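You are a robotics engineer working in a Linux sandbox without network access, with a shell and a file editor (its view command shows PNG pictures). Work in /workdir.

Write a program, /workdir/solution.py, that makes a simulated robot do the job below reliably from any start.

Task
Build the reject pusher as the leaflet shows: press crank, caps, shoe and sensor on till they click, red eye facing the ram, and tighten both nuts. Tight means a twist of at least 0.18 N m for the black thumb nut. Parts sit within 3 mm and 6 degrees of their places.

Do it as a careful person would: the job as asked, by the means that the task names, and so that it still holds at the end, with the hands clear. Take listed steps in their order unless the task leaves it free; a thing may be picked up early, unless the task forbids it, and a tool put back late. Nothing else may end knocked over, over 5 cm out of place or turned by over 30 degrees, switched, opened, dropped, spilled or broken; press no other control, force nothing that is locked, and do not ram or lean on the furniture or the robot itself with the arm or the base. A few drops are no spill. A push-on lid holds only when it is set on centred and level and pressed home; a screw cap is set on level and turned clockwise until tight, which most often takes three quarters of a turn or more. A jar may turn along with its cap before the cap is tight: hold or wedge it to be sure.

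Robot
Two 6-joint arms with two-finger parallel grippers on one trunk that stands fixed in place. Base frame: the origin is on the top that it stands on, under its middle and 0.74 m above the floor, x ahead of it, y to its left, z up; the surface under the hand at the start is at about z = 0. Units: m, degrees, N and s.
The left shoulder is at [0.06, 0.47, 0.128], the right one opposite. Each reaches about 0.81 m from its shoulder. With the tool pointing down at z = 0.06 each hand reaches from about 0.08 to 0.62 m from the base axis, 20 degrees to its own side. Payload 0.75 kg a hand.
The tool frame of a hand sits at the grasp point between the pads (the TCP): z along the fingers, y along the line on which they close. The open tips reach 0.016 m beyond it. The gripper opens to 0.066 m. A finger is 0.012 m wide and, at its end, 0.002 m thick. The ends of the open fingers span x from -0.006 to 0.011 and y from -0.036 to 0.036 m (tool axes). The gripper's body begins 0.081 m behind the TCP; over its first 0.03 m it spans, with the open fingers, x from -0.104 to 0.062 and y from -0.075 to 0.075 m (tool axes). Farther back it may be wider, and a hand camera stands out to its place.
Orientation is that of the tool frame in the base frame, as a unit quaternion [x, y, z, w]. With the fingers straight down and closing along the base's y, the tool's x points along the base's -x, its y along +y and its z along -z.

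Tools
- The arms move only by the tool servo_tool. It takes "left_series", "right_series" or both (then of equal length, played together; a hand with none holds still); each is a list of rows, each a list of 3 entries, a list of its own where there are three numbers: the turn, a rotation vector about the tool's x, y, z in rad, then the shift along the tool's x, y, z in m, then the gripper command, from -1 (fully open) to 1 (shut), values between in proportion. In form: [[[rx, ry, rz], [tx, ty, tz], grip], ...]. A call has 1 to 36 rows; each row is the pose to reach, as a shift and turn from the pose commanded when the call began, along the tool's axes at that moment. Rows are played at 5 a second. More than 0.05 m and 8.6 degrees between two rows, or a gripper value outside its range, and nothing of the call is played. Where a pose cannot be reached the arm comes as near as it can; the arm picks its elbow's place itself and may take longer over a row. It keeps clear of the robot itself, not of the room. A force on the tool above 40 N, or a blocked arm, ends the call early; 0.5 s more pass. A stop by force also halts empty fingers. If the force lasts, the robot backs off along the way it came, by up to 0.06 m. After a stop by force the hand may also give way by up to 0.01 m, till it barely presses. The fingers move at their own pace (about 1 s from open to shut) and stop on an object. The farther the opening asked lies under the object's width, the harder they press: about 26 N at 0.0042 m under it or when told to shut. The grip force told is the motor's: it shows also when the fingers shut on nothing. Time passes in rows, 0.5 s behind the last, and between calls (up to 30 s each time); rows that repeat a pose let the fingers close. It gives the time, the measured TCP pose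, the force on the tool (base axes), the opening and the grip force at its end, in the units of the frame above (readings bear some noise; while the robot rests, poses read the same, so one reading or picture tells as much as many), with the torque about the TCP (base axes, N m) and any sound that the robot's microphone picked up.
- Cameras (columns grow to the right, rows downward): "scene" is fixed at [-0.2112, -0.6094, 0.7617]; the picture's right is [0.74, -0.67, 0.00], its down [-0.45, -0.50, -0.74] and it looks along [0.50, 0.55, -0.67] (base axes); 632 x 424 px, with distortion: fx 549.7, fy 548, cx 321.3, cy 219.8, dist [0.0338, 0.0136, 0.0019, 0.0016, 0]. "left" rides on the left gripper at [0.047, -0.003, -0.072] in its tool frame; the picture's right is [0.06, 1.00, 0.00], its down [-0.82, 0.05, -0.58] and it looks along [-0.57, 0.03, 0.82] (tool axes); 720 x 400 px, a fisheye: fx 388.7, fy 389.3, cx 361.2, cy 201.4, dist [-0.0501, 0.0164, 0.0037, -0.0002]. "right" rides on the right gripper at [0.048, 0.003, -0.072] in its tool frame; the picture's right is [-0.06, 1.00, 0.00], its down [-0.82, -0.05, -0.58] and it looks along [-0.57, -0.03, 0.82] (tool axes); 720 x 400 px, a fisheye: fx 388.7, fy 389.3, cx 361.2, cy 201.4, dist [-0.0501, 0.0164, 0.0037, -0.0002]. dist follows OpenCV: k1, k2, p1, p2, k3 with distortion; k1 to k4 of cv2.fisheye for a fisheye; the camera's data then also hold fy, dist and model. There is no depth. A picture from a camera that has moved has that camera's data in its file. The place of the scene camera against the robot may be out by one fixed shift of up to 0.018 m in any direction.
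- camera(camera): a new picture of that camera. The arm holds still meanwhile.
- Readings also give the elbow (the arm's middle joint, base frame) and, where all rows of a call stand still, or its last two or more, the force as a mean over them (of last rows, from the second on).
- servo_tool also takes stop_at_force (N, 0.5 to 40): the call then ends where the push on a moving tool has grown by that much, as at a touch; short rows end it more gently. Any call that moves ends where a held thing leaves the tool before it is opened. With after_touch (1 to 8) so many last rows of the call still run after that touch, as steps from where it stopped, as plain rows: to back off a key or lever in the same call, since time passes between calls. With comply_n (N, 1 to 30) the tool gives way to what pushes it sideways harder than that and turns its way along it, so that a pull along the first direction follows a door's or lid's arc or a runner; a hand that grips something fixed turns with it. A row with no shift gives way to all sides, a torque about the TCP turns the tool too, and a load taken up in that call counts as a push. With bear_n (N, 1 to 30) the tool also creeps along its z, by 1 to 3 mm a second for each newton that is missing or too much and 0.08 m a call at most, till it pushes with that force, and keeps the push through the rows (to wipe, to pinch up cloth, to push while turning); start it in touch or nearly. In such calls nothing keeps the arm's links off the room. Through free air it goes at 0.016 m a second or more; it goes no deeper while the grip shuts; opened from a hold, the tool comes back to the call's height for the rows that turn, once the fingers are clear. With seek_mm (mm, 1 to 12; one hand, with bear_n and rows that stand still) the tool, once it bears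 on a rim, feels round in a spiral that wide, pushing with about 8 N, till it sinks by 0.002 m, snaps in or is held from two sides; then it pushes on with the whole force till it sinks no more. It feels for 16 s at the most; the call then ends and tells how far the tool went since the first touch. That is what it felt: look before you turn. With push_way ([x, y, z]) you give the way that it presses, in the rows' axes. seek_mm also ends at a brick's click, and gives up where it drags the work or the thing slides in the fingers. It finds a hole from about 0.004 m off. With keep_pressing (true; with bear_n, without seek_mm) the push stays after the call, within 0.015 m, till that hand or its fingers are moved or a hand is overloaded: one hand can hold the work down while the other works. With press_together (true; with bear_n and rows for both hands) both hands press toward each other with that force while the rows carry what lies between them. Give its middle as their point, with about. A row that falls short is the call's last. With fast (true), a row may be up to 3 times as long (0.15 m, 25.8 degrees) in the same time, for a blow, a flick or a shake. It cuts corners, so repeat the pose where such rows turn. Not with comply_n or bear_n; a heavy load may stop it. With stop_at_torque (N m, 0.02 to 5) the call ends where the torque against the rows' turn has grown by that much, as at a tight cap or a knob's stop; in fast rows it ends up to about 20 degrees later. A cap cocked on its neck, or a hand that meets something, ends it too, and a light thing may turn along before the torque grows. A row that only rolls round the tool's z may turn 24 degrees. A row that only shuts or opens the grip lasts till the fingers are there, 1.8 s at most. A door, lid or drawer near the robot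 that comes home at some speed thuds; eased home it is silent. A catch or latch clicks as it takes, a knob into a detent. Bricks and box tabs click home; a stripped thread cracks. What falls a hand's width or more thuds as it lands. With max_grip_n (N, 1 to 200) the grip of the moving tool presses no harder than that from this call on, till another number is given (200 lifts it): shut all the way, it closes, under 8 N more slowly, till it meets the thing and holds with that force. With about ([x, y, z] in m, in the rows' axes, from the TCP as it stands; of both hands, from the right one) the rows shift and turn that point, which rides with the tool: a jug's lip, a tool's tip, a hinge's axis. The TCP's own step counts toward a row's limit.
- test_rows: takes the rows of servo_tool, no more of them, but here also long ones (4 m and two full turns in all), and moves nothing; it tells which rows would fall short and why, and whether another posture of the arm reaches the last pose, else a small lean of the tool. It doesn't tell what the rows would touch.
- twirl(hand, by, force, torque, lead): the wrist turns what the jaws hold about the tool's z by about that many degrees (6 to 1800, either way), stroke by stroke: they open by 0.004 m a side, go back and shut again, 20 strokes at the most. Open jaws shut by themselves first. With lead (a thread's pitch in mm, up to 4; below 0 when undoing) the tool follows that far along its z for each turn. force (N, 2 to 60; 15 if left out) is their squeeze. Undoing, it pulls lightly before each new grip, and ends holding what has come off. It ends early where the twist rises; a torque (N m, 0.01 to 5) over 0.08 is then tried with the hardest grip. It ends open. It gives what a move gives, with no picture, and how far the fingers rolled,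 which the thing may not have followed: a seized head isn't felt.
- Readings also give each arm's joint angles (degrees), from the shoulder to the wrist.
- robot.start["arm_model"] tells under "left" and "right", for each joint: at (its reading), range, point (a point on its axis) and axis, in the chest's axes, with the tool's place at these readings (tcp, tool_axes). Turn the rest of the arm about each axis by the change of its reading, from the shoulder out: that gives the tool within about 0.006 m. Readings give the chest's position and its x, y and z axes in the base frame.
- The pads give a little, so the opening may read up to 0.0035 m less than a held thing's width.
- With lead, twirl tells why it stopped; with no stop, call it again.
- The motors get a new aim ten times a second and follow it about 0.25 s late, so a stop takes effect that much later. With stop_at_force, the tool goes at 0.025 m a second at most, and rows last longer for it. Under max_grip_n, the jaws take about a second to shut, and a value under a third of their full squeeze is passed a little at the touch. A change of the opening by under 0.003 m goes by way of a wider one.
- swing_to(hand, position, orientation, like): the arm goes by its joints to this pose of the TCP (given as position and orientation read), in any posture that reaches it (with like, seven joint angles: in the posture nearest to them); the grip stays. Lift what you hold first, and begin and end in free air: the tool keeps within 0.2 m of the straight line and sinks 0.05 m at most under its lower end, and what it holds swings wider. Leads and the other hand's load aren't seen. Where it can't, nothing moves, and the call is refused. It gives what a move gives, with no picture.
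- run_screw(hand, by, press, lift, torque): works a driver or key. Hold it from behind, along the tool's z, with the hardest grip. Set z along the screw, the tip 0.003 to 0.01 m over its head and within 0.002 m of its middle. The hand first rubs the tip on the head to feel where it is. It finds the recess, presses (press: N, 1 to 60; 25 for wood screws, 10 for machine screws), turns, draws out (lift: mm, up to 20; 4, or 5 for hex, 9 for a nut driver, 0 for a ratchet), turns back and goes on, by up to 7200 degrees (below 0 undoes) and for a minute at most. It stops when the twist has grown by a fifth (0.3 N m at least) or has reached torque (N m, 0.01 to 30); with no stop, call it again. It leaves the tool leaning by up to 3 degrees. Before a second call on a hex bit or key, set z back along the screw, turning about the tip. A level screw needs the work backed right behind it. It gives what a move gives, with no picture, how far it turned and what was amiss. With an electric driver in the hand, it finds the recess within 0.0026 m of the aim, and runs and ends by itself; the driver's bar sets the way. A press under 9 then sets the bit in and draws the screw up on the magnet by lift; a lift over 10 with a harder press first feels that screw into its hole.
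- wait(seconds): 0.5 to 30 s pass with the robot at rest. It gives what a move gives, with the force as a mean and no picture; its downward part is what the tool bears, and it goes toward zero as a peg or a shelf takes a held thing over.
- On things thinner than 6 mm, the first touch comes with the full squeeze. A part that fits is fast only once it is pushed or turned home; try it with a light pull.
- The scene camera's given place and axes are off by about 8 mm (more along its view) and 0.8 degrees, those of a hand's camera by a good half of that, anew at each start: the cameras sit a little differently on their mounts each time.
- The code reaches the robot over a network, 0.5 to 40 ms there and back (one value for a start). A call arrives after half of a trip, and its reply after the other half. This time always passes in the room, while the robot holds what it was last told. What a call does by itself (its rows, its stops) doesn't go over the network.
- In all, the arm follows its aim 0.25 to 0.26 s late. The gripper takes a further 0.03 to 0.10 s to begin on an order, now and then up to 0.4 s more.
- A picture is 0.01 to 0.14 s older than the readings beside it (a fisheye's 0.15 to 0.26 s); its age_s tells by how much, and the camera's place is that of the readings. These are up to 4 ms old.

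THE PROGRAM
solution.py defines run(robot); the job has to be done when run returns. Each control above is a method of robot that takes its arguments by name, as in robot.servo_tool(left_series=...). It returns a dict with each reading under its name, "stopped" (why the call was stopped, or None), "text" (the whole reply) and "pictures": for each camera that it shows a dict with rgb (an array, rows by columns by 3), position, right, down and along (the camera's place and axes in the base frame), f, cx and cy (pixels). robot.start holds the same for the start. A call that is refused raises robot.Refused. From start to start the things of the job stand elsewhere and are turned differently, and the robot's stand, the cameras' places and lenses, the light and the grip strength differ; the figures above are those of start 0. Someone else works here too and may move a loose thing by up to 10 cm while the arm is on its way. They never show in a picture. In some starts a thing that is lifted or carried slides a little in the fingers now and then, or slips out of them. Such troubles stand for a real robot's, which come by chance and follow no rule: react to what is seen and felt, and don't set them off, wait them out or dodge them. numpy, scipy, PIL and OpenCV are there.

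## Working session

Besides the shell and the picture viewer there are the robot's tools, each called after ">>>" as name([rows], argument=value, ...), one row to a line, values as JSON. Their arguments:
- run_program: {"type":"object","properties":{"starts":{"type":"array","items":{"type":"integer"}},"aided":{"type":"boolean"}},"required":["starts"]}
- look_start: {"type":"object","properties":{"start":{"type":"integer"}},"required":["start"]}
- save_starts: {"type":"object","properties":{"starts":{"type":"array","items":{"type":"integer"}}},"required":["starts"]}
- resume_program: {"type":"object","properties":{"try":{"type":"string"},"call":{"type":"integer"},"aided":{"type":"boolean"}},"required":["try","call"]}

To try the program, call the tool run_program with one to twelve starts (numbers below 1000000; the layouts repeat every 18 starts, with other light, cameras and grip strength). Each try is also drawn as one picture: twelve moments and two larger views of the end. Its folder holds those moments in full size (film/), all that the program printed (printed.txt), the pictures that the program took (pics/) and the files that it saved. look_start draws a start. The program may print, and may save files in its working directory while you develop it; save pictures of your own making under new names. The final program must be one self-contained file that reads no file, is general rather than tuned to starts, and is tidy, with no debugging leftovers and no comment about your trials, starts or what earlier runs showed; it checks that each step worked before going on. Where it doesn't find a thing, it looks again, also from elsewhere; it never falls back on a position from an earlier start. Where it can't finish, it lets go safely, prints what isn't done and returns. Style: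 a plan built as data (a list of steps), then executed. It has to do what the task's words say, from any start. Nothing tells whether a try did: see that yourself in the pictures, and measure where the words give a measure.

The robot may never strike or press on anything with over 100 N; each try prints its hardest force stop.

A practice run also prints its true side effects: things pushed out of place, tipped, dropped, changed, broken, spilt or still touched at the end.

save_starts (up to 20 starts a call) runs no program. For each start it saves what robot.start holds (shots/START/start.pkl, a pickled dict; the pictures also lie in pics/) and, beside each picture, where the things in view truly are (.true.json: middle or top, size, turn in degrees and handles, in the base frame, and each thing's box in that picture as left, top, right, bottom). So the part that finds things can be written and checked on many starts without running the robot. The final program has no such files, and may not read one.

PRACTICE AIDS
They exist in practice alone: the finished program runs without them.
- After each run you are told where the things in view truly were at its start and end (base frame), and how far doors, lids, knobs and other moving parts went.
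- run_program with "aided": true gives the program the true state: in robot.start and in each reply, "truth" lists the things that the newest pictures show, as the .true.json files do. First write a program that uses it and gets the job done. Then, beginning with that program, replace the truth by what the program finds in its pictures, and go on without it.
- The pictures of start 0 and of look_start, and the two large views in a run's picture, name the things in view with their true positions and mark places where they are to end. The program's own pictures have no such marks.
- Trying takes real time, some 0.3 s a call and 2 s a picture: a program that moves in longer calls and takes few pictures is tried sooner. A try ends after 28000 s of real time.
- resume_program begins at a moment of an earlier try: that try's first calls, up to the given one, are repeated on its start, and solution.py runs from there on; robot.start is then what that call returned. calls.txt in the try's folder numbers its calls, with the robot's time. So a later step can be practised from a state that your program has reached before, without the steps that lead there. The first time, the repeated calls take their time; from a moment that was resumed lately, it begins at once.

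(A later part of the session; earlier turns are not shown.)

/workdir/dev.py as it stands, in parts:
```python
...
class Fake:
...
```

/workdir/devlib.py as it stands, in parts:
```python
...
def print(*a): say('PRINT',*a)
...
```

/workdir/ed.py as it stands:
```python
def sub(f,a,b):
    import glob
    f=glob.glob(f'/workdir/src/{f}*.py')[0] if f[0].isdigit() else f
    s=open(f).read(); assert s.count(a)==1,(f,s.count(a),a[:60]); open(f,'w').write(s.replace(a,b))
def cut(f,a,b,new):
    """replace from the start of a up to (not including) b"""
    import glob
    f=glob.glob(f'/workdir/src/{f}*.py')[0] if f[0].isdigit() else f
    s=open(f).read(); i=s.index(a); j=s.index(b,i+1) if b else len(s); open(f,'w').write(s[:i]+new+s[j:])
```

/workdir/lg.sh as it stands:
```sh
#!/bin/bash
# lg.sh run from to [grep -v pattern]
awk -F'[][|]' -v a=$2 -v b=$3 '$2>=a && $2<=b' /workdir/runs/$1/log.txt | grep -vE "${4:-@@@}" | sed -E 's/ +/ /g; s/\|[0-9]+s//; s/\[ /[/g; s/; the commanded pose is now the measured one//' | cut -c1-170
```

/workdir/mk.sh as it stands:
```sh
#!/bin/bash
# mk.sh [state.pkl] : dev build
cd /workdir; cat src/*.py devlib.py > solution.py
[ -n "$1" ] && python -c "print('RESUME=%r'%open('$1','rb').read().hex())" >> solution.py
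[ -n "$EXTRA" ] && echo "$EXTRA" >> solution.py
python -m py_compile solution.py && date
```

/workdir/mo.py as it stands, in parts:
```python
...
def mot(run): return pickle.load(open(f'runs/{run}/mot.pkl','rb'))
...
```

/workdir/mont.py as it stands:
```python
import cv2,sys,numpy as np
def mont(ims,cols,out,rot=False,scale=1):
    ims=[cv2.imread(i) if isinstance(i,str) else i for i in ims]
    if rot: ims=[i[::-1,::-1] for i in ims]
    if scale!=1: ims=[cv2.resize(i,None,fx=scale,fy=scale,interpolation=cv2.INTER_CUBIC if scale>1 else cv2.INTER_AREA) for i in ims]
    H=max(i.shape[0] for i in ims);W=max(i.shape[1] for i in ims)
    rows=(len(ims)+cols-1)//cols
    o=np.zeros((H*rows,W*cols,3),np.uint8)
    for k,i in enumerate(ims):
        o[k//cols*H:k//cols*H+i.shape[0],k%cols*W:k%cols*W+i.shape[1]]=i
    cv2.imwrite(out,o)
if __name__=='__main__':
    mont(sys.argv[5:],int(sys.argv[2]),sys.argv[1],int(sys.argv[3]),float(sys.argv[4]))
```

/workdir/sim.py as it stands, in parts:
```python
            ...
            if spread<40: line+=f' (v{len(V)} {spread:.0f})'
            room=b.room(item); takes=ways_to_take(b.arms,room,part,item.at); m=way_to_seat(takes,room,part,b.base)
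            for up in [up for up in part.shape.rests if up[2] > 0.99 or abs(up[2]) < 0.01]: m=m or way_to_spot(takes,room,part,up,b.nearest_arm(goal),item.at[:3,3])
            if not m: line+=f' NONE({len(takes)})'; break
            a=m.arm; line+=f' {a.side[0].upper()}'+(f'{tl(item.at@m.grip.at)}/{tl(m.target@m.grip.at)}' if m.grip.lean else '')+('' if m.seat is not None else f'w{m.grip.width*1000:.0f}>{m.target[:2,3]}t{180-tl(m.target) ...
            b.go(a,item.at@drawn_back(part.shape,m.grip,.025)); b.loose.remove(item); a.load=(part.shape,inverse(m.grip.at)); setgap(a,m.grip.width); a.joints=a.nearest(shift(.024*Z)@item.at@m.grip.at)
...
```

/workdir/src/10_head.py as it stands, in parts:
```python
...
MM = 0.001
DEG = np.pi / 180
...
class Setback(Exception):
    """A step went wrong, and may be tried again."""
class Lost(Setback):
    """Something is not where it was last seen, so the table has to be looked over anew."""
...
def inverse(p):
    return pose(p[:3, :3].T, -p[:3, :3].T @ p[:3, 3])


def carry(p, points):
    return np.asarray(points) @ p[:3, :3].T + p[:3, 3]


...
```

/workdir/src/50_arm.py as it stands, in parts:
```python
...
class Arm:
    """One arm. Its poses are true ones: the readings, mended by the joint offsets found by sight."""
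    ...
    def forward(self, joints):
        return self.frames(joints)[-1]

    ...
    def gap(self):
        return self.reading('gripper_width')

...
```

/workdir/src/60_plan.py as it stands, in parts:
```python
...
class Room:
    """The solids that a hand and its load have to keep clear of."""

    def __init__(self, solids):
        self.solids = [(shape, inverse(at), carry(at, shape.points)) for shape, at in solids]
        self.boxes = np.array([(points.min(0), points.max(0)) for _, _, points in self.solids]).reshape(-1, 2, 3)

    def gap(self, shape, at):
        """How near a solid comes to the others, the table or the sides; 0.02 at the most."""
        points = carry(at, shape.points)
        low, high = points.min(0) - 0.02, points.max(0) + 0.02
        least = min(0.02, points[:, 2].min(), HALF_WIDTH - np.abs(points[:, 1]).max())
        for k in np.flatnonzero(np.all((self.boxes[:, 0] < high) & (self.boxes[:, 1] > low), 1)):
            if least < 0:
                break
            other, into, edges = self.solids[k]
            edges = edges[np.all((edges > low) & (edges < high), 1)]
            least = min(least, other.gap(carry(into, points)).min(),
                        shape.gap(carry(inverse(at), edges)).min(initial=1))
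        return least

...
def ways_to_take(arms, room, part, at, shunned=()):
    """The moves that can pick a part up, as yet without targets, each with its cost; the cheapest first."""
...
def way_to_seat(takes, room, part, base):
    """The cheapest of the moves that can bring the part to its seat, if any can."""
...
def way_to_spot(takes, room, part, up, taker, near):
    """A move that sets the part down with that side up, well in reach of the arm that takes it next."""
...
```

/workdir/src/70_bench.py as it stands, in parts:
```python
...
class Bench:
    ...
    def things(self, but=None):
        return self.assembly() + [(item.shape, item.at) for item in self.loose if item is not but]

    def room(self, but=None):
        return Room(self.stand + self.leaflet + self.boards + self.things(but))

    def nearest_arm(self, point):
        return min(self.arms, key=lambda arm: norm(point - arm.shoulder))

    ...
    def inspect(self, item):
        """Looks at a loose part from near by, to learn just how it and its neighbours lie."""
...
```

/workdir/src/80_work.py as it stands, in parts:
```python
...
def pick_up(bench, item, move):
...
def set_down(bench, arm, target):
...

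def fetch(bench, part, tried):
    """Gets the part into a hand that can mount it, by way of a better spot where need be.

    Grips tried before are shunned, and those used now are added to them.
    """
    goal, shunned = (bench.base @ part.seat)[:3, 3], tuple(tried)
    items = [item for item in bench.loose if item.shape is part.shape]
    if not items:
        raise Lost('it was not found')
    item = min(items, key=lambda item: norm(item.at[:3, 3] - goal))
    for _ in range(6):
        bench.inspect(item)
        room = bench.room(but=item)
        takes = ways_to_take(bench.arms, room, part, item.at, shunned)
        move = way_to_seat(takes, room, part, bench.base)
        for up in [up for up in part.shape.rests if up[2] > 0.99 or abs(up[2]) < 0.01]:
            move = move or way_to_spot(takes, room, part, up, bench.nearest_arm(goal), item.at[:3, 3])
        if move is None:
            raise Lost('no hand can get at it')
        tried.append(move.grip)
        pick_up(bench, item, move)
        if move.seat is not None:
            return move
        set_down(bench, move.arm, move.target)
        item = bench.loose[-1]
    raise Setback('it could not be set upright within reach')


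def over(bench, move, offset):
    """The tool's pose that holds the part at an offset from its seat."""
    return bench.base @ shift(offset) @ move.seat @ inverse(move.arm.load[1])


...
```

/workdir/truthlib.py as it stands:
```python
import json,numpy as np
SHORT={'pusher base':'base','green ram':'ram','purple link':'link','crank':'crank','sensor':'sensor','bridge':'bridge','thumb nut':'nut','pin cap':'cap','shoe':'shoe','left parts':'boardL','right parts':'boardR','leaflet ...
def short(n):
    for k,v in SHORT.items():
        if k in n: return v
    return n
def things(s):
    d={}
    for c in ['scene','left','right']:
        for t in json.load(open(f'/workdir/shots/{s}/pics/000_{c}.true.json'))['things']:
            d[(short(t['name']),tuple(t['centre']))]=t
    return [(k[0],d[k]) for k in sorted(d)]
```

View /workdir/shots/12/pics/000_scene.png

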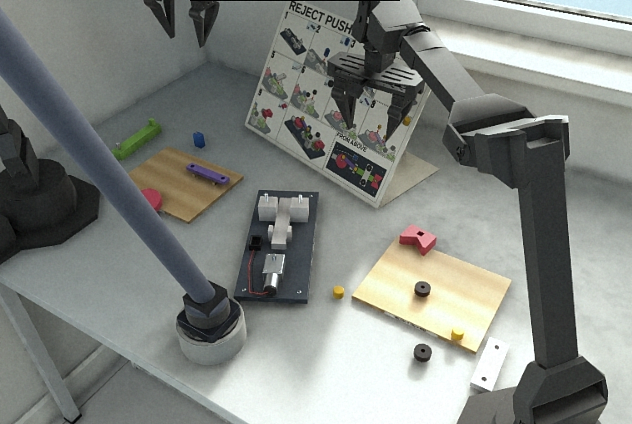

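```bash
cd /workdir && cat > /tmp/e.py <<'E'
import sys; sys.path.insert(0,'/workdir')
from ed import *
sub('60','''    """The solids that a hand and its load have to keep clear of."""

    def __init__(self, solids):
''','''    """The solids that a hand and its load have to keep clear of, less what they may be grazed by."""

    def __init__(self, solids, graze=0.0):
        self.graze = graze
''')
sub('60','''            least = min(least, other.gap(carry(into, points)).min(),
                        shape.gap(carry(inverse(at), edges)).min(initial=1))''','''            least = min(least, self.graze + other.gap(carry(into, points)).min(),
                        self.graze + shape.gap(carry(inverse(at), edges)).min(initial=1))''')
sub('70','''    def room(self, but=None):
        return Room(self.stand + self.leaflet + self.boards + self.things(but))''','''    def room(self, but=None, graze=0.0):
        return Room(self.stand + self.leaflet + self.boards + self.things(but), graze)''')
cut('80','def fetch(','def over(','''def choose_move(bench, part, item, shunned):
    """The move that takes a loose part to its seat, or else to a spot where it is easier to take."""
    taker = bench.nearest_arm((bench.base @ part.seat)[:3, 3])
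    for graze in (0, 2 * MM):
        room = bench.room(item, graze)
        takes = ways_to_take(bench.arms, room, part, item.at, shunned)
        move = way_to_seat(takes, room, part, bench.base)
        for up in [up for up in part.shape.rests if up[2] > 0.99 or abs(up[2]) < 0.01]:
            move = move or way_to_spot(takes, room, part, up, taker, item.at[:3, 3])
        if move:
            return move
    raise Lost('no hand can get at it')


def fetch(bench, part, tried):
    """Gets the part into a hand that can mount it, by way of a better spot where need be.

    Grips tried before are shunned, and those used now are added to them.
    """
    goal, shunned = (bench.base @ part.seat)[:3, 3], tuple(tried)
    items = [item for item in bench.loose if item.shape is part.shape]
    if not items:
        raise Lost('it was not found')
    item = min(items, key=lambda item: norm(item.at[:3, 3] - goal))
    for _ in range(6):
        bench.inspect(item)
        move = choose_move(bench, part, item, shunned)
        tried.append(move.grip)
        pick_up(bench, item, move)
        if move.seat is not None:
            return move
        set_down(bench, move.arm, move.target)
        item = bench.loose[-1]
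    raise Setback('it could not be set upright within reach')


''')
sub('sim.py',"""            room=b.room(item); takes=ways_to_take(b.arms,room,part,item.at); m=way_to_seat(takes,room,part,b.base)
            for up in [up for up in part.shape.rests if up[2] > 0.99 or abs(up[2]) < 0.01]: m=m or way_to_spot(takes,room,part,up,b.nearest_arm(goal),item.at[:3,3])
            if not m: line+=f' NONE({len(takes)})'; break
""","""            m=choose_move(b,part,item,())
""")
E
python /tmp/e.py; (python sim.py "[9,12]" 1 & python sim.py "[12,9]" 2; wait); EXTRA="TRIES=3" ./mk.sh
```

```text
12: | crank L15/15 | bridge R30/30 | nut Rw26>[0.11 0.1 ]t0 L | nut R15/15w26>[0.14 0.12]t0 L | shoe R15/15 17s 336.0
9: | sensor L30/30 | ram L11/15 | bridge R23/30 | nut Rw26>[0.14 0.1 ]t0 L | nut R15/15w26>[0.16 0.13]t0 L | cap R10/0w18>[0.14 0.1 ]t90 L37/33w18>[0.16 0.13]t20 L | shoe R8/15 21s 395.0
12: | crank L15/15 | bridge R30/30 | nut Rw26>[0.11 0.1 ]t0 L | shoe R15/15 12s 314.6
9: | sensor L30/30 | ram L13/15 | bridge R22/30 | nut Rw26>[0.14 0.1 ]t0 L | nut R15/15w26>[0.16 0.13]t0 L | cap R24/55w18>[0.16 0.12]t20 L | shoe R11/15 23s 381.8
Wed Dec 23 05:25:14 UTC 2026
```

>>> run_program(starts=[0,4], aided=true)

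```text
start 0: the program ran to its end; ended at 2240 s after 1455 calls; force stops 0; side effects: none; picture: runs/022_start0/film.png
truly, at the start (base frame, m): pusher base with its motor middle [0.269, 0.033, 0.034], turned -88.0 degrees; green ram middle [0.109, 0.065, 0.018], turned 118.0 degrees; purple link middle [0.304, 0.274, 0.019], turned -90.0 degrees; white bridge middle [0.117, -0.091, 0.005], turned -14.0 degrees; pink crank disc middle [0.116, 0.207, 0.014], turned -122.0 degrees; yellow pin cap middle [0.163, -0.266, 0.007], turned -100.0 degrees; yellow pin cap middle [0.182, -0.311, 0.015], turned -156.0 degrees; black thumb nut middle [0.44, -0.316, 0.008], turned 43.0 degrees; black thumb nut middle [0.333, -0.421, 0.008], turned -17.0 degrees; pink pusher shoe middle [0.355, -0.284, 0.017], turned 80.0 degrees; blue sensor middle [0.461, 0.298, 0.016], turned 47.0 degrees; right parts board of the reject pusher middle [0.263, -0.246, 0.004], turned -90.0 degrees; leaflet middle [0.528, -0.041, 0.133], turned -82.0 degrees; left parts board of the reject pusher middle [0.264, 0.322, 0.008], turned -90.0 degrees
truly, at the end (base frame, m): pusher base with its motor middle [0.232, 0.061, 0.034], turned -79.0 degrees; green ram middle [0.244, 0.005, 0.046], turned -79.0 degrees; purple link middle [0.234, 0.098, 0.052], turned -92.0 degrees; white bridge middle [0.243, 0.001, 0.053], turned -80.0 degrees; pink crank disc middle [0.218, 0.135, 0.05], turned -79.0 degrees; yellow pin cap middle [0.235, 0.138, 0.063], turned -23.0 degrees; yellow pin cap middle [0.233, 0.059, 0.063], turned -151.0 degrees; black thumb nut middle [0.275, 0.007, 0.066], turned 124.0 degrees; black thumb nut middle [0.214, -0.005, 0.066], turned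 16.0 degrees; pink pusher shoe middle [0.256, -0.055, 0.058], turned -79.0 degrees; blue sensor middle [0.268, 0.089, 0.034], turned -79.0 degrees; left parts board of the reject pusher middle [0.264, 0.322, 0.008], turned -90.0 degrees; right parts board of the reject pusher middle [0.263, -0.246, 0.004], turned -90.0 degrees; leaflet middle [0.528, -0.041, 0.133], turned -82.0 degrees

start 4: the program ran to its end; ended at 762 s after 426 calls; force stops 0; side effects: none; picture: runs/022_start4/film.png
truly, at the start (base frame, m): pusher base with its motor middle [0.232, -0.021, 0.034], turned -94.0 degrees; green ram middle [0.372, 0.266, 0.018], turned -43.0 degrees; purple link middle [0.253, 0.216, 0.019], turned -90.0 degrees; white bridge middle [0.149, -0.229, 0.013], turned -152.0 degrees; pink crank disc middle [0.257, 0.434, 0.014], turned -107.0 degrees; yellow pin cap middle [0.286, -0.459, 0.007], turned -33.0 degrees; yellow pin cap middle [0.024, -0.216, 0.007], turned 120.0 degrees; black thumb nut middle [0.106, -0.001, 0.008], turned -117.0 degrees; black thumb nut middle [0.387, -0.389, 0.008], turned -100.0 degrees; pink pusher shoe middle [-0.006, -0.149, 0.01], turned -178.0 degrees; blue sensor middle [0.196, 0.293, 0.024], turned 94.0 degrees; leaflet middle [0.474, -0.086, 0.133], turned -108.0 degrees; left parts board of the reject pusher middle [0.213, 0.264, 0.008], turned -90.0 degrees; right parts board of the reject pusher middle [0.207, -0.288, 0.004], turned -89.0 degrees
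truly, at the end (base frame, m): pusher base with its motor middle [0.209, -0.045, 0.034], turned -63.0 degrees; green ram middle [0.234, -0.096, 0.046], turned -63.0 degrees; purple link middle [0.253, 0.216, 0.019], turned -90.0 degrees; white bridge middle [0.237, -0.1, 0.054], turned 119.0 degrees; pink crank disc middle [0.174, 0.021, 0.05], turned -63.0 degrees; yellow pin cap middle [0.286, -0.459, 0.007], turned -33.0 degrees; yellow pin cap middle [0.024, -0.216, 0.007], turned 120.0 degrees; black thumb nut middle [0.265, -0.086, 0.071], turned 34.0 degrees; black thumb nut middle [0.387, -0.389, 0.008], turned -100.0 degrees; pink pusher shoe middle [-0.006, -0.149, 0.01], turned -178.0 degrees; blue sensor middle [0.236, -0.009, 0.034], turned -63.0 degrees; right parts board of the reject pusher middle [0.21, -0.308, 0.004], turned -89.0 degrees; left parts board of the reject pusher middle [0.213, 0.264, 0.008], turned -90.0 degrees; leaflet middle [0.474, -0.086, 0.133], turned -108.0 degrees
```

```bash
cd /workdir; for d in runs/022*; do echo == $d; grep -E "STEP|PRINT|SEAT|UNSETTLED|CRASH|HOOK|END" $d/log.txt | cut -c1-170; done
```

```text
== runs/022_start0
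[0|0s|p-1] STEP survey cpu 1 rss 100 05:25:33
[71|144s|p31] STEP sensor cpu 51 rss 220 05:28:10
[105|236s|p41]   SEAT sensor score 0.66 n286 [-0.3  0.1 -0.4  0.1 -0.2  0.9] clicked True
[105|236s|p41] STEP crank cpu 55 rss 220 05:29:13
[138|297s|p51]   SEAT crank score 0.71 n464 [ 0.  -0.2 -1.  -0.3 -0.1  0.7] clicked True
[138|297s|p51] STEP ram cpu 59 rss 220 05:30:03
[186|385s|p63]   SEAT ram score 0.69 n757 [-0.5 -0.1  0.1  3.9  0.3  0.5] clicked False
[186|385s|p63] PRINT ram: it does not sit right
[234|466s|p74]   SEAT ram score 0.72 n834 [-1.   0.   0.1  1.5  0.3  0.4] clicked False
[234|466s|p74] PRINT ram: it does not sit right
[279|537s|p85]   SEAT ram score 0.68 n773 [-0.8 -0.   0.2  1.3  0.4  0.8] clicked False
[279|537s|p85] STEP bridge cpu 76 rss 220 05:33:13
[317|607s|p95]   SEAT bridge score 0.66 n681 [0.2 0.5 0.2 0.2 0.3 0.8] clicked False
[317|607s|p95] STEP first nut cpu 80 rss 220 05:34:05
[427|762s|p116] PRINT first nut: stopped in row 9 (right hand): the torque grew by the amount asked; the commanded pose is now the measured one
[599|951s|p123]   SEAT first nut score 0.77 n312 [-0.   0.3 -1.7 -0.3  0.2  0.2] clicked False
[599|951s|p123] STEP second nut cpu 92 rss 220 05:39:35
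[638|1026s|p133] PRINT second nut: the base is not where it was seen
[904|1413s|p173]   SEAT second nut score 0.73 n312 [ 0.7  0.3  1.5 -0.5 -0.5 -0.2] clicked False
[904|1413s|p173] STEP link cpu 134 rss 233 05:49:05
[1011|1553s|p191]     UNSETTLED [-0.1 -0.4  0.2 -0.5  0.4 -1.1]
[1045|1592s|p195] PRINT link: it would not go on
[1174|1765s|p214] PRINT link: it would not go on
[1247|1871s|p228]     UNSETTLED [-0.  -0.4  0.1 -1.3 -0.5 -0.5]
[1265|1901s|p230]   SEAT link score 0.67 n666 [-1.8  0.3 -0.4 -0.7 -0.8  0.7] clicked False
[1265|1901s|p230] STEP crank cap cpu 155 rss 233 05:58:28
[1308|1979s|p240]   SEAT crank cap score 0.68 n187 [-0.1  1.3 -0.1  0.4  0.3  0.1] clicked True
[1308|1979s|p240] STEP ram cap cpu 161 rss 233 05:59:38
[1342|2043s|p248] PRINT ram cap: the right arm fell short
[1415|2163s|p260]   SEAT ram cap score 0.59 n186 [-1.3  1.3 -0.   0.6 -0.1  0.3] clicked True
[1415|2163s|p260] STEP shoe cpu 174 rss 233 06:02:31
[1454|2236s|p270]   SEAT shoe score 0.82 n671 [ 0.1  0.1  0.2 -0.5  0.4  0.2] clicked True
[1455|2240s|p270] END cpu 180
== runs/022_start4
[0|0s|p-1] STEP survey cpu 1 rss 100 05:25:34
[71|147s|p31] STEP sensor cpu 52 rss 221 05:28:13
[112|251s|p41]   SEAT sensor score 0.74 n280 [-0.3  0.2 -0.1 -0.  -0.1  0.4] clicked True
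[112|251s|p41] STEP crank cpu 56 rss 221 05:29:26
[150|323s|p51]   SEAT crank score 0.75 n463 [ 0.1 -0.1 -0.6 -0.2  0.3  0.7] clicked True
[150|323s|p51] STEP ram cpu 59 rss 221 05:30:21
[205|399s|p60]     UNSETTLED [-0.1 -0.1 -0.1 -1.1  0.2 -1.7]
[215|409s|p61]     UNSETTLED [ 0.1  0.1 -0.  -1.2 -0.3 -1.7]
[224|423s|p64]   SEAT ram score 0.60 n802 [  0.1   2.5 180.    2.6   0.3   0.2] clicked False
[224|423s|p64] PRINT ram: it does not sit right
[273|502s|p75]   SEAT ram score 0.71 n753 [-1.  -0.   0.6  0.4  0.2  0.9] clicked False
[273|502s|p75] STEP bridge cpu 73 rss 221 05:32:53
[313|578s|p86]   SEAT bridge score 0.64 n669 [0.7 0.3 0.2 0.2 0.6 0.8] clicked False
[313|578s|p86] STEP first nut cpu 78 rss 221 05:33:51
[407|722s|p102] PRINT first nut: stopped in row 10 (right hand): the arm was blocked; the commanded pose is now the measured one
[408|724s|p102] PRINT first nut: stopped in row 4 (right hand): the held thing left the tool; the commanded pose is now the measured one
[419|746s|p103] PRINT first nut: the base is not where it was seen
[426|762s|p103] PRINT Not done: first nut, second nut, link, crank cap, ram cap, shoe
[426|762s|p103] END cpu 86
```

```bash
cd /workdir && ./lg.sh 022_start4 313 430
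```

```text
[313|p86] refit BASE 0.61 n777 [0.1 0.3 -0.3 -1.5 0.6 -0. ]
[313|p86] refit BASE 0.66 n839 [0.3 -0.1 0. 0.4 0.4 0.2]
[313|p86] SEAT bridge score 0.64 n669 [0.7 0.3 0.2 0.2 0.6 0.8] clicked False
[313|p86] STEP first nut cpu 78 rss 221 05:33:51
[321|p89] identify NUT 0.79 marks 0.50 tilt 0 yaw 152 [106.5 0.6 8.4] foot 0.8 3
[321|p89] pick right w26 open46 lean0 cost0.0 q [84.4 30.7 85.8 0. 63.5 52.1] -> seat [62.9 19.5 92.2 -0.3 68. -53.5]
[325|p90] refit NUT 0.58 n156 [-0. 0. 0. 0.4 3. -0. ]
[328|p91] refit NUT 0.59 n156 [0. 0. 0. 0.2 -0.3 -0. ]
[334|p92] refit NUT 0.53 n111 [-0. 0. 0. 0.3 0. -0.3]
[334|p92] held [0. -0.1 -0. 0.2 0.2 -0.9] gap 0.0238 33.4
[336|p93] refit NUT 0.38 n111 [-0.1 0. -0. -0.1 0.5 -0.1]
[336|p93] refit BASE 0.58 n710 [-0.3 0. 0.2 0.8 -0.3 0. ]
[339|p94] refit NUT 0.42 n111 [-0. 0. -0. -0. 0. 0.]
[339|p94] refit BASE 0.58 n672 [0. 0. 0. -0.3 -0.3 0.2]
[340|p94] lower from [-0.1 0.4 12.8]
[342|p94] lowered; left [0.3 0.6 12.6] F [1.5, 2.7, 14.3]
[347|p95] refit NUT 0.41 n111 [-0. 0. -0. 0. 0. 0.]
[347|p95] refit BASE 0.58 n678 [0.2 -0. -0.1 0.1 0.3 -0.3]
[353|p95] lower from [-0.6 -0.9 11.9]
[356|p95] lowered; left [-0.4 -1. 9.8] F [-9.1, -18.2, 4.5]
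[360|p96] refit NUT 0.45 n107 [0.1 -0.1 -0. -0. -0. -0.2]
[360|p96] refit BASE 0.63 n675 [0. -0.2 -0.3 1. -0.7 -0.1]
[363|p97] refit NUT 0.48 n107 [0. -0. -0. -0.1 -0. -0.1]
[363|p97] refit BASE 0.62 n666 [0.1 -0. -0. 0.1 0.5 0. ]
[365|p97] lower from [0.1 -0.1 12.5]
[368|p97] lowered; left [-0.2 0.2 9.3] F [2.4, 4.7, 17.4]
[371|p98] refit NUT 0.49 n106 [0. -0. -0. 0. -0.1 -0. ]
[371|p98] refit BASE 0.65 n666 [0.1 0.1 -0.4 1.2 -0.8 0.2]
[374|p99] refit NUT 0.50 n106 [0. 0. -0. 0. -0. -0.]
[374|p99] refit BASE 0.64 n669 [0. -0.1 0. 0. -0. -0.2]
[379|p99] lower from [-0. -0.8 11.7]
[382|p99] lowered; left [-0.2 -1.5 9.2] F [-10.4, -21.2, 3.6]
[387|p100] refit NUT 0.48 n107 [-0. -0. -0.1 -0. 0.1 -0.1]
[387|p100] refit BASE 0.63 n674 [0. 0. -0.3 -0.3 -0.6 0.1]
[390|p101] refit NUT 0.48 n107 [0. 0. -0. -0. -0. -0.]
[390|p101] refit BASE 0.64 n668 [-0. -0. 0.1 -0.1 0.1 -0.2]
[394|p101] lower from [-0.5 0. 12.7]
[397|p101] lowered; left [-1.1 -0.9 8.8] F [3.9, 4.9, 17.8]
[400|p102] refit BASE 0.67 n627 [-0.2 -0.1 0.5 0. -0.6 -0.4]
[404|p102] push 3 z 77.0 [-1.9, -2.4, 9.8]
[405|p102] roll 320 to 157 [257.3 -83.1 75.9] [0.2, 2.2, 8.7] 0.1 0.0241
[407|p102] ~ stopped in row 10 (right hand): the arm was blocked
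[407|p102] PRINT first nut: stopped in row 10 (right hand): the arm was blocked
[407|p102] free_hands
[408|p102] ~ stopped in row 4 (right hand): the held thing left the tool
[408|p102] PRINT first nut: stopped in row 4 (right hand): the held thing left the tool
[408|p102] free_hands
[419|p103] refit BASE 0.06 n706 [-0.1 0. 0.1 0.6 0.3 -1.3]
[419|p103] PRINT first nut: the base is not where it was seen
[419|p103] free_hands
[426|p103] PRINT Not done: first nut, second nut, link, crank cap, ram cap, shoe
[426|p103] END cpu 86
```

```bash
cd /workdir && ./lg.sh 022_start0 317 640 "identify|refit NUT" | cut -c1-130 | awk 'NR<75 || NR%4==0'
```

```text
[317|p95] refit BASE 0.56 n816 [-0.1 0.1 -0.1 -1.4 1. -1.6]
[317|p95] refit BASE 0.60 n743 [0.4 -0.4 -0.1 1.1 -0.1 0.1]
[317|p95] SEAT bridge score 0.66 n681 [0.2 0.5 0.2 0.2 0.3 0.8] clicked False
[317|p95] STEP first nut cpu 80 rss 220 05:34:05
[323|p98] pick right w26 open46 lean0 cost0.0 q [22.1 20.3 103.8 0. 55.9 24.2] -> seat [61.4 32.6 70.8 0.2 76.6 -46.1]
[332|p101] held [0. -0.3 0.1 1.1 -0. -0.9] gap 0.025 25.8
[334|p102] refit BASE 0.65 n804 [-0.1 0.2 -0.1 -0.3 0. -0. ]
[338|p103] refit BASE 0.64 n774 [0. 0.1 0. 0.2 -0.3 0.9]
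[340|p103] lower from [0.3 -0.6 11.9]
[343|p103] lowered; left [-0.2 -0.6 8.9] F [3.3, 6.0, 13.8]
[346|p104] refit BASE 0.64 n782 [-0. -0. -0.6 0.5 -0.8 0.1]
[349|p105] refit BASE 0.64 n784 [-0.1 0. -0. -0.1 -0.1 -0.2]
[352|p105] lower from [0.3 -0.6 11.6]
[355|p105] lowered; left [-0.2 -0.2 9.1] F [1.6, 3.0, 12.7]
[360|p106] refit BASE 0.65 n780 [0. -0.1 -0.4 0.5 -0.9 -0.2]
[362|p107] refit BASE 0.64 n777 [0. -0. 0. 0.1 -0.2 -0. ]
[363|p107] lower from [0.2 -0.2 12.8]
[366|p107] lowered; left [-0.2 0.4 9.1] F [-0.3, 0.2, 9.0]
[369|p108] refit BASE 0.65 n779 [-0. -0. -0.3 0.9 -0.6 -0.1]
[371|p109] refit BASE 0.64 n785 [0.1 0. 0. 0. -0.1 0.3]
[373|p109] lower from [0.2 -0.3 11.4]
[376|p109] lowered; left [0.1 -0.8 8.8] F [2.8, 2.3, 11.9]
[382|p110] refit BASE 0.62 n783 [0.2 -0.1 -0.5 0.1 -0.7 0.7]
[384|p111] refit BASE 0.60 n778 [-0.1 -0. 0. -0.1 -0.3 -0.9]
[387|p111] lower from [-0.1 -0.3 12.2]
[390|p111] lowered; left [-0.7 -0.1 9. ] F [-2.2, -3.9, 9.3]
[395|p112] refit BASE 0.65 n779 [0.1 0. -0.2 0.6 -0.3 0.1]
[399|p113] refit BASE 0.66 n782 [0.1 -0. -0.1 0. -0.1 0.2]
[400|p113] lower from [-0. 0.4 12.8]
[403|p113] lowered; left [1.3 -0.4 8.6] F [5.6, 8.6, 16.7]
[406|p114] refit BASE 0.68 n630 [0.1 -0.1 0.6 0.2 -0.4 -0.4]
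[409|p114] push 3 z 76.8 [6.6, 10.5, 14.8]
[410|p114] roll 320 to 161 [293.5 -30.7 75.4] [-0.2, -0.1, 6.3] 0.03 0.0221
[413|p115] refit BASE 0.70 n629 [0.2 0.1 0.4 0.2 -0.5 0.1]
[417|p115] push 3 z 77.9 [0.6, 1.0, 9.8]
[418|p115] roll 320 to 161 [293.9 -31.9 76.9] [3.5, 5.6, 10.6] 0.03 0.0231
[421|p116] refit BASE 0.70 n626 [-0.1 -0.1 -0. 0.1 -0.4 0. ]
[426|p116] push 3 z 75.3 [0.4, 0.0, 10.5]
[427|p116] ~ stopped in row 9 (right hand): the torque grew by the amount asked
[427|p116] PRINT first nut: stopped in row 9 (right hand): the torque grew by the amount asked
[427|p116] free_hands
[439|p117] refit BASE 0.66 n710 [0.1 0.1 -0.6 -0.1 1.3 0.2]
[442|p117] roll 13 to -146 [293.6 -31.5 77.1] [6.3, 9.9, 11.3] 0.05 0.0244
[443|p117] roll 12 to -134 [293.7 -31.5 77.1] [5.5, 9.2, 10.6] 0.06 0.0244
[444|p117] roll 11 to -123 [293.7 -31.6 77. ] [6.0, 10.8, 11.9] 0.06 0.0244
[445|p117] roll 11 to -112 [293.8 -31.7 77. ] [4.3, 10.6, 10.5] 0.0 0.0242
[446|p117] roll 13 to -99 [294.1 -32. 76.9] [4.8, 9.9, 9.8] 0.01 0.0242
[447|p117] roll 13 to -86 [294.4 -32.6 76.9] [3.8, 6.8, 9.7] 0.03 0.0239
[448|p117] roll 12 to -74 [294.2 -32.7 76.9] [4.0, 6.1, 10.3] 0.07 0.0239
[449|p117] roll 11 to -63 [294.1 -32.9 76.8] [3.3, 6.8, 10.0] 0.06 0.0239
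[450|p117] roll 11 to -52 [293.9 -33. 76.8] [0.1, -1.5, 6.8] 0.1 0.0239
[451|p117] roll 10 to -42 [293.6 -33. 76.7] [-0.9, -0.4, 7.3] 0.06 0.0239
[452|p117] roll 11 to -31 [293.4 -33. 76.7] [0.0, -1.7, 7.1] 0.02 0.0239
[453|p117] roll 13 to -18 [293.1 -32.9 76.6] [-0.2, -1.3, 7.0] 0.07 0.0239
[454|p117] roll 11 to -7 [293. -32.8 76.8] [0.2, -0.3, 6.1] 0.09 0.0239
[455|p117] roll 10 to 3 [292.8 -32.7 76.8] [1.7, 2.0, 7.3] 0.07 0.0239
[456|p117] roll 11 to 14 [292.7 -32.5 76.7] [0.8, -0.5, 6.3] -0.03 0.0237
[457|p117] roll 13 to 27 [292.5 -32.3 76.7] [0.6, 1.6, 6.5] 0.0 0.0237
[458|p117] roll 13 to 40 [292.5 -32.2 76.7] [0.1, 0.3, 5.5] 0.04 0.0237
[459|p117] roll 12 to 52 [292.4 -31.9 76.6] [-0.7, -2.2, 4.1] 0.04 0.0237
[460|p117] roll 12 to 64 [292.4 -31.7 76.6] [0.1, -1.4, 6.1] -0.01 0.0237
[461|p117] roll 13 to 77 [292.2 -31.4 76.6] [-0.4, 0.0, 3.7] 0.09 0.0234
[462|p117] roll 10 to 87 [292.2 -31.2 76.5] [-3.0, -3.8, 2.0] 0.05 0.0234
[463|p117] roll 12 to 98 [292.1 -30.9 76.5] [-2.4, -2.6, 0.7] 0.02 0.0234
[464|p117] roll 13 to 111 [292.4 -30.8 76.2] [-1.5, -1.5, 1.4] 0.04 0.0234
[465|p117] roll 12 to 123 [292.6 -30.7 76.1] [-3.5, -5.5, 0.9] 0.0 0.0234
[466|p117] roll 13 to 136 [292.9 -30.7 76.1] [-4.7, -6.4, -0.7] 0.06 0.0234
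[467|p117] roll 11 to 147 [293.2 -30.8 76.3] [-3.1, -5.4, 0.6] 0.03 0.0234
[468|p117] roll 12 to 160 [293.5 -30.9 76.2] [1.3, 1.1, 1.6] 0.04 0.0231
[471|p118] refit BASE 0.68 n621 [-0. -0.1 0.3 0.6 -0.9 -0.2]
[476|p118] roll 12 to -146 [292.9 -32.5 77.5] [-0.3, 1.0, 5.0] 0.0 0.0239
[477|p118] roll 13 to -133 [292.9 -32.4 77.5] [-1.0, -2.7, 4.0] 0.03 0.0237
[478|p118] roll 13 to -120 [293. -32.3 77.4] [4.5, 7.2, 8.7] 0.01 0.0237
[479|p118] roll 13 to -108 [293. -32.3 77.3] [4.8, 9.8, 10.4] 0.09 0.0237
[481|p118] roll 12 to -86 [292.9 -32.3 77.3] [-3.8, -8.3, 0.2] 0.04 0.0234
[485|p118] roll 13 to -37 [292.9 -32.3 77.1] [-4.0, -5.9, 1.4] 0.08 0.0234
[489|p118] roll 13 to 12 [293. -32.2 77.1] [4.7, 10.0, 9.2] 0.06 0.0234
[493|p118] roll 10 to 60 [292.9 -32.1 77. ] [3.9, 6.1, 6.8] 0.01 0.0231
[497|p118] roll 10 to 107 [293.1 -32. 76.9] [3.7, 8.4, 7.3] 0.01 0.0231
[501|p118] roll 13 to 157 [293.2 -32. 76.7] [4.6, 9.4, 7.4] 0.07 0.0231
[511|p119] roll 11 to -123 [293.4 -32.2 78. ] [1.7, 3.9, -4.5] 0.05 0.0231
[515|p119] roll 12 to -79 [293.1 -32.1 78.5] [3.1, 5.4, -2.1] 0.09 0.0231
[519|p119] roll 12 to -36 [292.9 -32.1 78.5] [0.2, 2.2, -4.3] 0.04 0.0231
[523|p119] roll 10 to 11 [292.6 -32.4 78.2] [3.1, 8.0, -2.9] 0.06 0.0231
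[527|p119] roll 11 to 56 [292.6 -32.5 78.4] [-1.4, -0.2, -4.6] 0.07 0.0231
[531|p119] roll 12 to 100 [292.7 -32.5 78.5] [1.5, 5.9, -2.6] 0.05 0.0231
[535|p119] roll 11 to 146 [292.7 -32.4 78.7] [-3.4, -5.1, -5.7] 0.06 0.0231
[545|p120] roll 11 to -136 [292.4 -32.7 77.4] [-3.9, -8.9, 0.0] 0.02 0.0231
[549|p120] roll 12 to -86 [292.3 -32.3 77. ] [-4.3, -9.0, -0.5] 0.06 0.0231
[553|p120] roll 13 to -37 [292.4 -32.2 76.9] [0.9, 2.7, 3.0] 0.08 0.0231
[557|p120] roll 11 to 7 [292.6 -32.2 76.8] [-4.9, -10.0, 0.1] 0.07 0.0231
[561|p120] roll 13 to 51 [292.7 -32.3 76.7] [-2.1, -4.4, 0.9] 0.03 0.0231
[565|p120] roll 13 to 101 [292.7 -32.5 76.6] [-3.4, -7.9, -0.9] 0.1 0.0231
[569|p120] roll 12 to 148 [292.8 -32.8 76.5] [-3.1, -6.8, 0.3] 0.09 0.0231
[577|p121] roll 13 to -133 [292.6 -32.6 78.1] [9.5, 16.9, -0.5] 0.06 0.0231
[581|p121] roll 13 to -81 [292. -33. 78.3] [5.8, 11.4, 0.5] 0.02 0.0231
[585|p121] roll 13 to -29 [291.8 -33. 78.2] [7.1, 12.4, -0.3] 0.09 0.0231
[589|p121] roll 5 to 11 [291.8 -33.3 78.2] [6.8, 12.6, -0.3] 0.36 0.0231
[599|p123] refit BASE 0.63 n677 [-0.2 0.4 -1.1 0.3 0.7 0.4]
[606|p126] pick right w26 open46 lean0 cost0.0 q [10.2 -0.2 134.1 -0. 46.1 -2.8] -> seat [68.8 25.6 82.5 -0.2 71.7 9.4]
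[622|p131] lower from [-0.3 -0.1 12.1]
[635|p132] roll 320 to 161 [229.8 -32.8 76. ] [3.4, 6.8, 10.8] 0.05 0.0234
```

```bash
cd /workdir && sed -n '396,412p' runs/022_start4/calls.txt | cut -c1-260; cat mo.py; cat > /tmp/t.py <<'E'
import sys; sys.path.insert(0,'/workdir')
from dev import *
M=pickle.load(open('/workdir/runs/%s/mot.pkl'%sys.argv[1],'rb'))
A={s:Arm(Fake(pickle.load(open('/workdir/shots/0/start.pkl','rb'))),s) for s in('left','right')}
for m in M:
    if int(sys.argv[2])<=m['call']<=int(sys.argv[3]):
        a=A[m['side']]; P=lambda q:a.forward(q)[:3,3]*1000
        print(m['call'],m['who'][-3:],'from',P(m['q0']),'aim',None if not m['aim'] else P(m['aim'][0])-P(m['q0']),'got',P(m['q'])-P(m['q0']),'cmd-q',((m['cmds'][-1]-m['q'])/DEG*10).round().astype(int),m['F'],m['T'][2])
E
cp /tmp/t.py mv.py; python mv.py 022_start4 338 343;  python mv.py 022_start4 394 410
```

```text
396 703.5 s servo_tool
397 705.0 s servo_tool
398 706.9 s servo_tool
399 708.7 s servo_tool
400 708.7 s camera
401 710.0 s servo_tool
402 711.2 s servo_tool
403 712.3 s servo_tool
404 713.8 s servo_tool
405 717.5 s servo_tool
406 719.9 s servo_tool
407 722.3 s servo_tool
408 723.6 s servo_tool
409 725.3 s servo_tool
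410 728.9 s servo_tool
411 729.6 s swing_to
412 731.8 s servo_tool
from dev import *
def mot(run): return pickle.load(open(f'runs/{run}/mot.pkl','rb'))
A={s:Arm(Fake(pickle.load(open('shots/0/start.pkl','rb'))),s) for s in ('left','right')}
if __name__=='__main__':
  for m in mot(sys.argv[1]):
    if int(sys.argv[2])<=m['call']<=int(sys.argv[3]):
        a=A[m['side']]; who=[w for w in m['who'] if w not in('follow','play')][-3:]
        if m['aim']: print(m['call'],*who[-3:-1],'want',(m['aim'][0]-m['q0'])/DEG,'err',(m['q']-m['aim'][0])/DEG,'lag',(m['cmds'][-1]-m['q'])/DEG,((a.forward(m['q'])-a.forward(m['aim'][0]))[:3,3]*1000).round(1),np.round(m['F']))
        else: print(m['call'],*who[-2:],'moved',((a.forward(m['q'])-a.forward(m['q0']))[:3,3]*1000).round(1),np.round(m['F']))
338 ['glide', 'follow', 'safe'] from [260.8 -87.2  91.8] aim [-0.62  0.32 -1.23] got [-1.1  1.  -1. ] cmd-q [ 0 -3 -5  0 -1  0] [-6.8, -14.5, -3.4] 0.0
340 ['glide', 'follow', 'safe'] from [259.7 -86.2  90.8] aim [ 0.16 -0.42 -3.13] got [ 0.1 -0.  -2.5] cmd-q [-2 -2  2  1 -4 -1] [0.6, 3.0, 5.7] -0.02
341 ['glide', 'follow', 'safe'] from [259.8 -86.2  88.3] aim [ 0.08 -0.4  -2.99] got [ 0.1  0.  -0.2] cmd-q [-2  1  3  2 -6  1] [2.7, 4.3, 10.9] 0.07
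342 ['glide', 'follow', 'safe'] from [259.9 -86.2  88.1] aim [-0.02 -0.4  -2.98] got [0.3 0.2 0. ] cmd-q [ 0  0  4 -2 -7  1] [1.5, 2.7, 14.3] -0.02
343 ['glide', 'follow', 'safe'] from [260.2 -86.   88.1] aim [-0.01  0.02  4.  ] got [-0.1 -0.9  3.7] cmd-q [  0 -21 -11   2   3  -1] [0.6, -0.4, -8.7] -0.01
394 ['glide', 'follow', 'safe'] from [258.2 -88.1  89.5] aim [ 0.06 -0.83 -1.38] got [-0.3 -0.8 -0.9] cmd-q [-1  0 -4  0  3 -1] [-1.7, -2.5, 0.9] -0.02
395 ['glide', 'follow', 'safe'] from [257.9 -88.9  88.6] aim [ 0.47 -0.06 -3.  ] got [-0.6 -0.9 -3.8] cmd-q [-1 -1  0 -2 -3  2] [-0.9, -0.1, 9.3] -0.04
396 ['glide', 'follow', 'safe'] from [257.3 -89.8  84.8] aim [ 1.07  0.82 -3.02] got [ 0.1 -0.  -0. ] cmd-q [-1  2  4 -2 -9  2] [1.9, 4.5, 17.9] 0.02
397 ['glide', 'follow', 'safe'] from [257.4 -89.8  84.8] aim [ 0.97  0.82 -3.02] got [-0.1 -0.1 -0.1] cmd-q [ 0  3  2  0 -7  1] [3.9, 4.9, 17.8] -0.03
398 ['screw_down', 'set_fingers', 'safe'] from [257.3 -89.9  84.7] aim None got [ 0.2 -0.1  0.1] cmd-q [-1  3  2  1 -8  1] [0.3, -0.3, 0.2] -0.04
401 ['glide', 'follow', 'safe'] from [258.  -90.3  78.6] aim [-0.43  1.25 -3.3 ] got [-1.3  0.2 -3.9] cmd-q [ 2 -1  1  0 -4 -2] [1.6, 3.1, 5.4] 0.0
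402 ['glide', 'follow', 'safe'] from [256.7 -90.1  74.7] aim [0.87 1.05 0.6 ] got [0.7 1.8 0.5] cmd-q [ 1 -9 -9 -1  0  0] [-2.2, -3.8, -2.2] -0.01
403 ['screw_down', 'set_fingers', 'safe'] from [257.4 -88.3  75.2] aim None got [0.9 0.1 0.3] cmd-q [  2 -10  -7   0   0  -4] [-3.7, -7.1, -0.8] 0.03
404 ['screw_down', 'push', 'safe'] from [258.3 -88.2  75.5] aim None got [ 0.1 -0.  -0.1] cmd-q [ 1  2  3 -1 -2  5] [-1.9, -2.4, 9.8] 0.04
406 ['screw_down', 'set_fingers', 'safe'] from [257.7 -87.4  74.3] aim None got [ 0.1 -0.1  0. ] cmd-q [-1  1  2  0  1  5] [1.1, 0.5, 0.6] -0.08
409 ['glide', 'follow', 'safe'] from [262.4 -87.2  99.4] aim [-0.46 -0.84 29.97] got [ 0.1  0.1 31.5] cmd-q [  0 -21  -9  -3   6   3] [-1.0, 0.2, -9.0] 0.01
410 ['park', 'follow', 'safe'] from [262.5 -87.1 130.9] aim [  74.59 -303.55  117.86] got [  74.6 -305.   115.7] cmd-q [  5 -15  -4  -5   8   7] [11.4, 3.8, 4.5] 0.0
```

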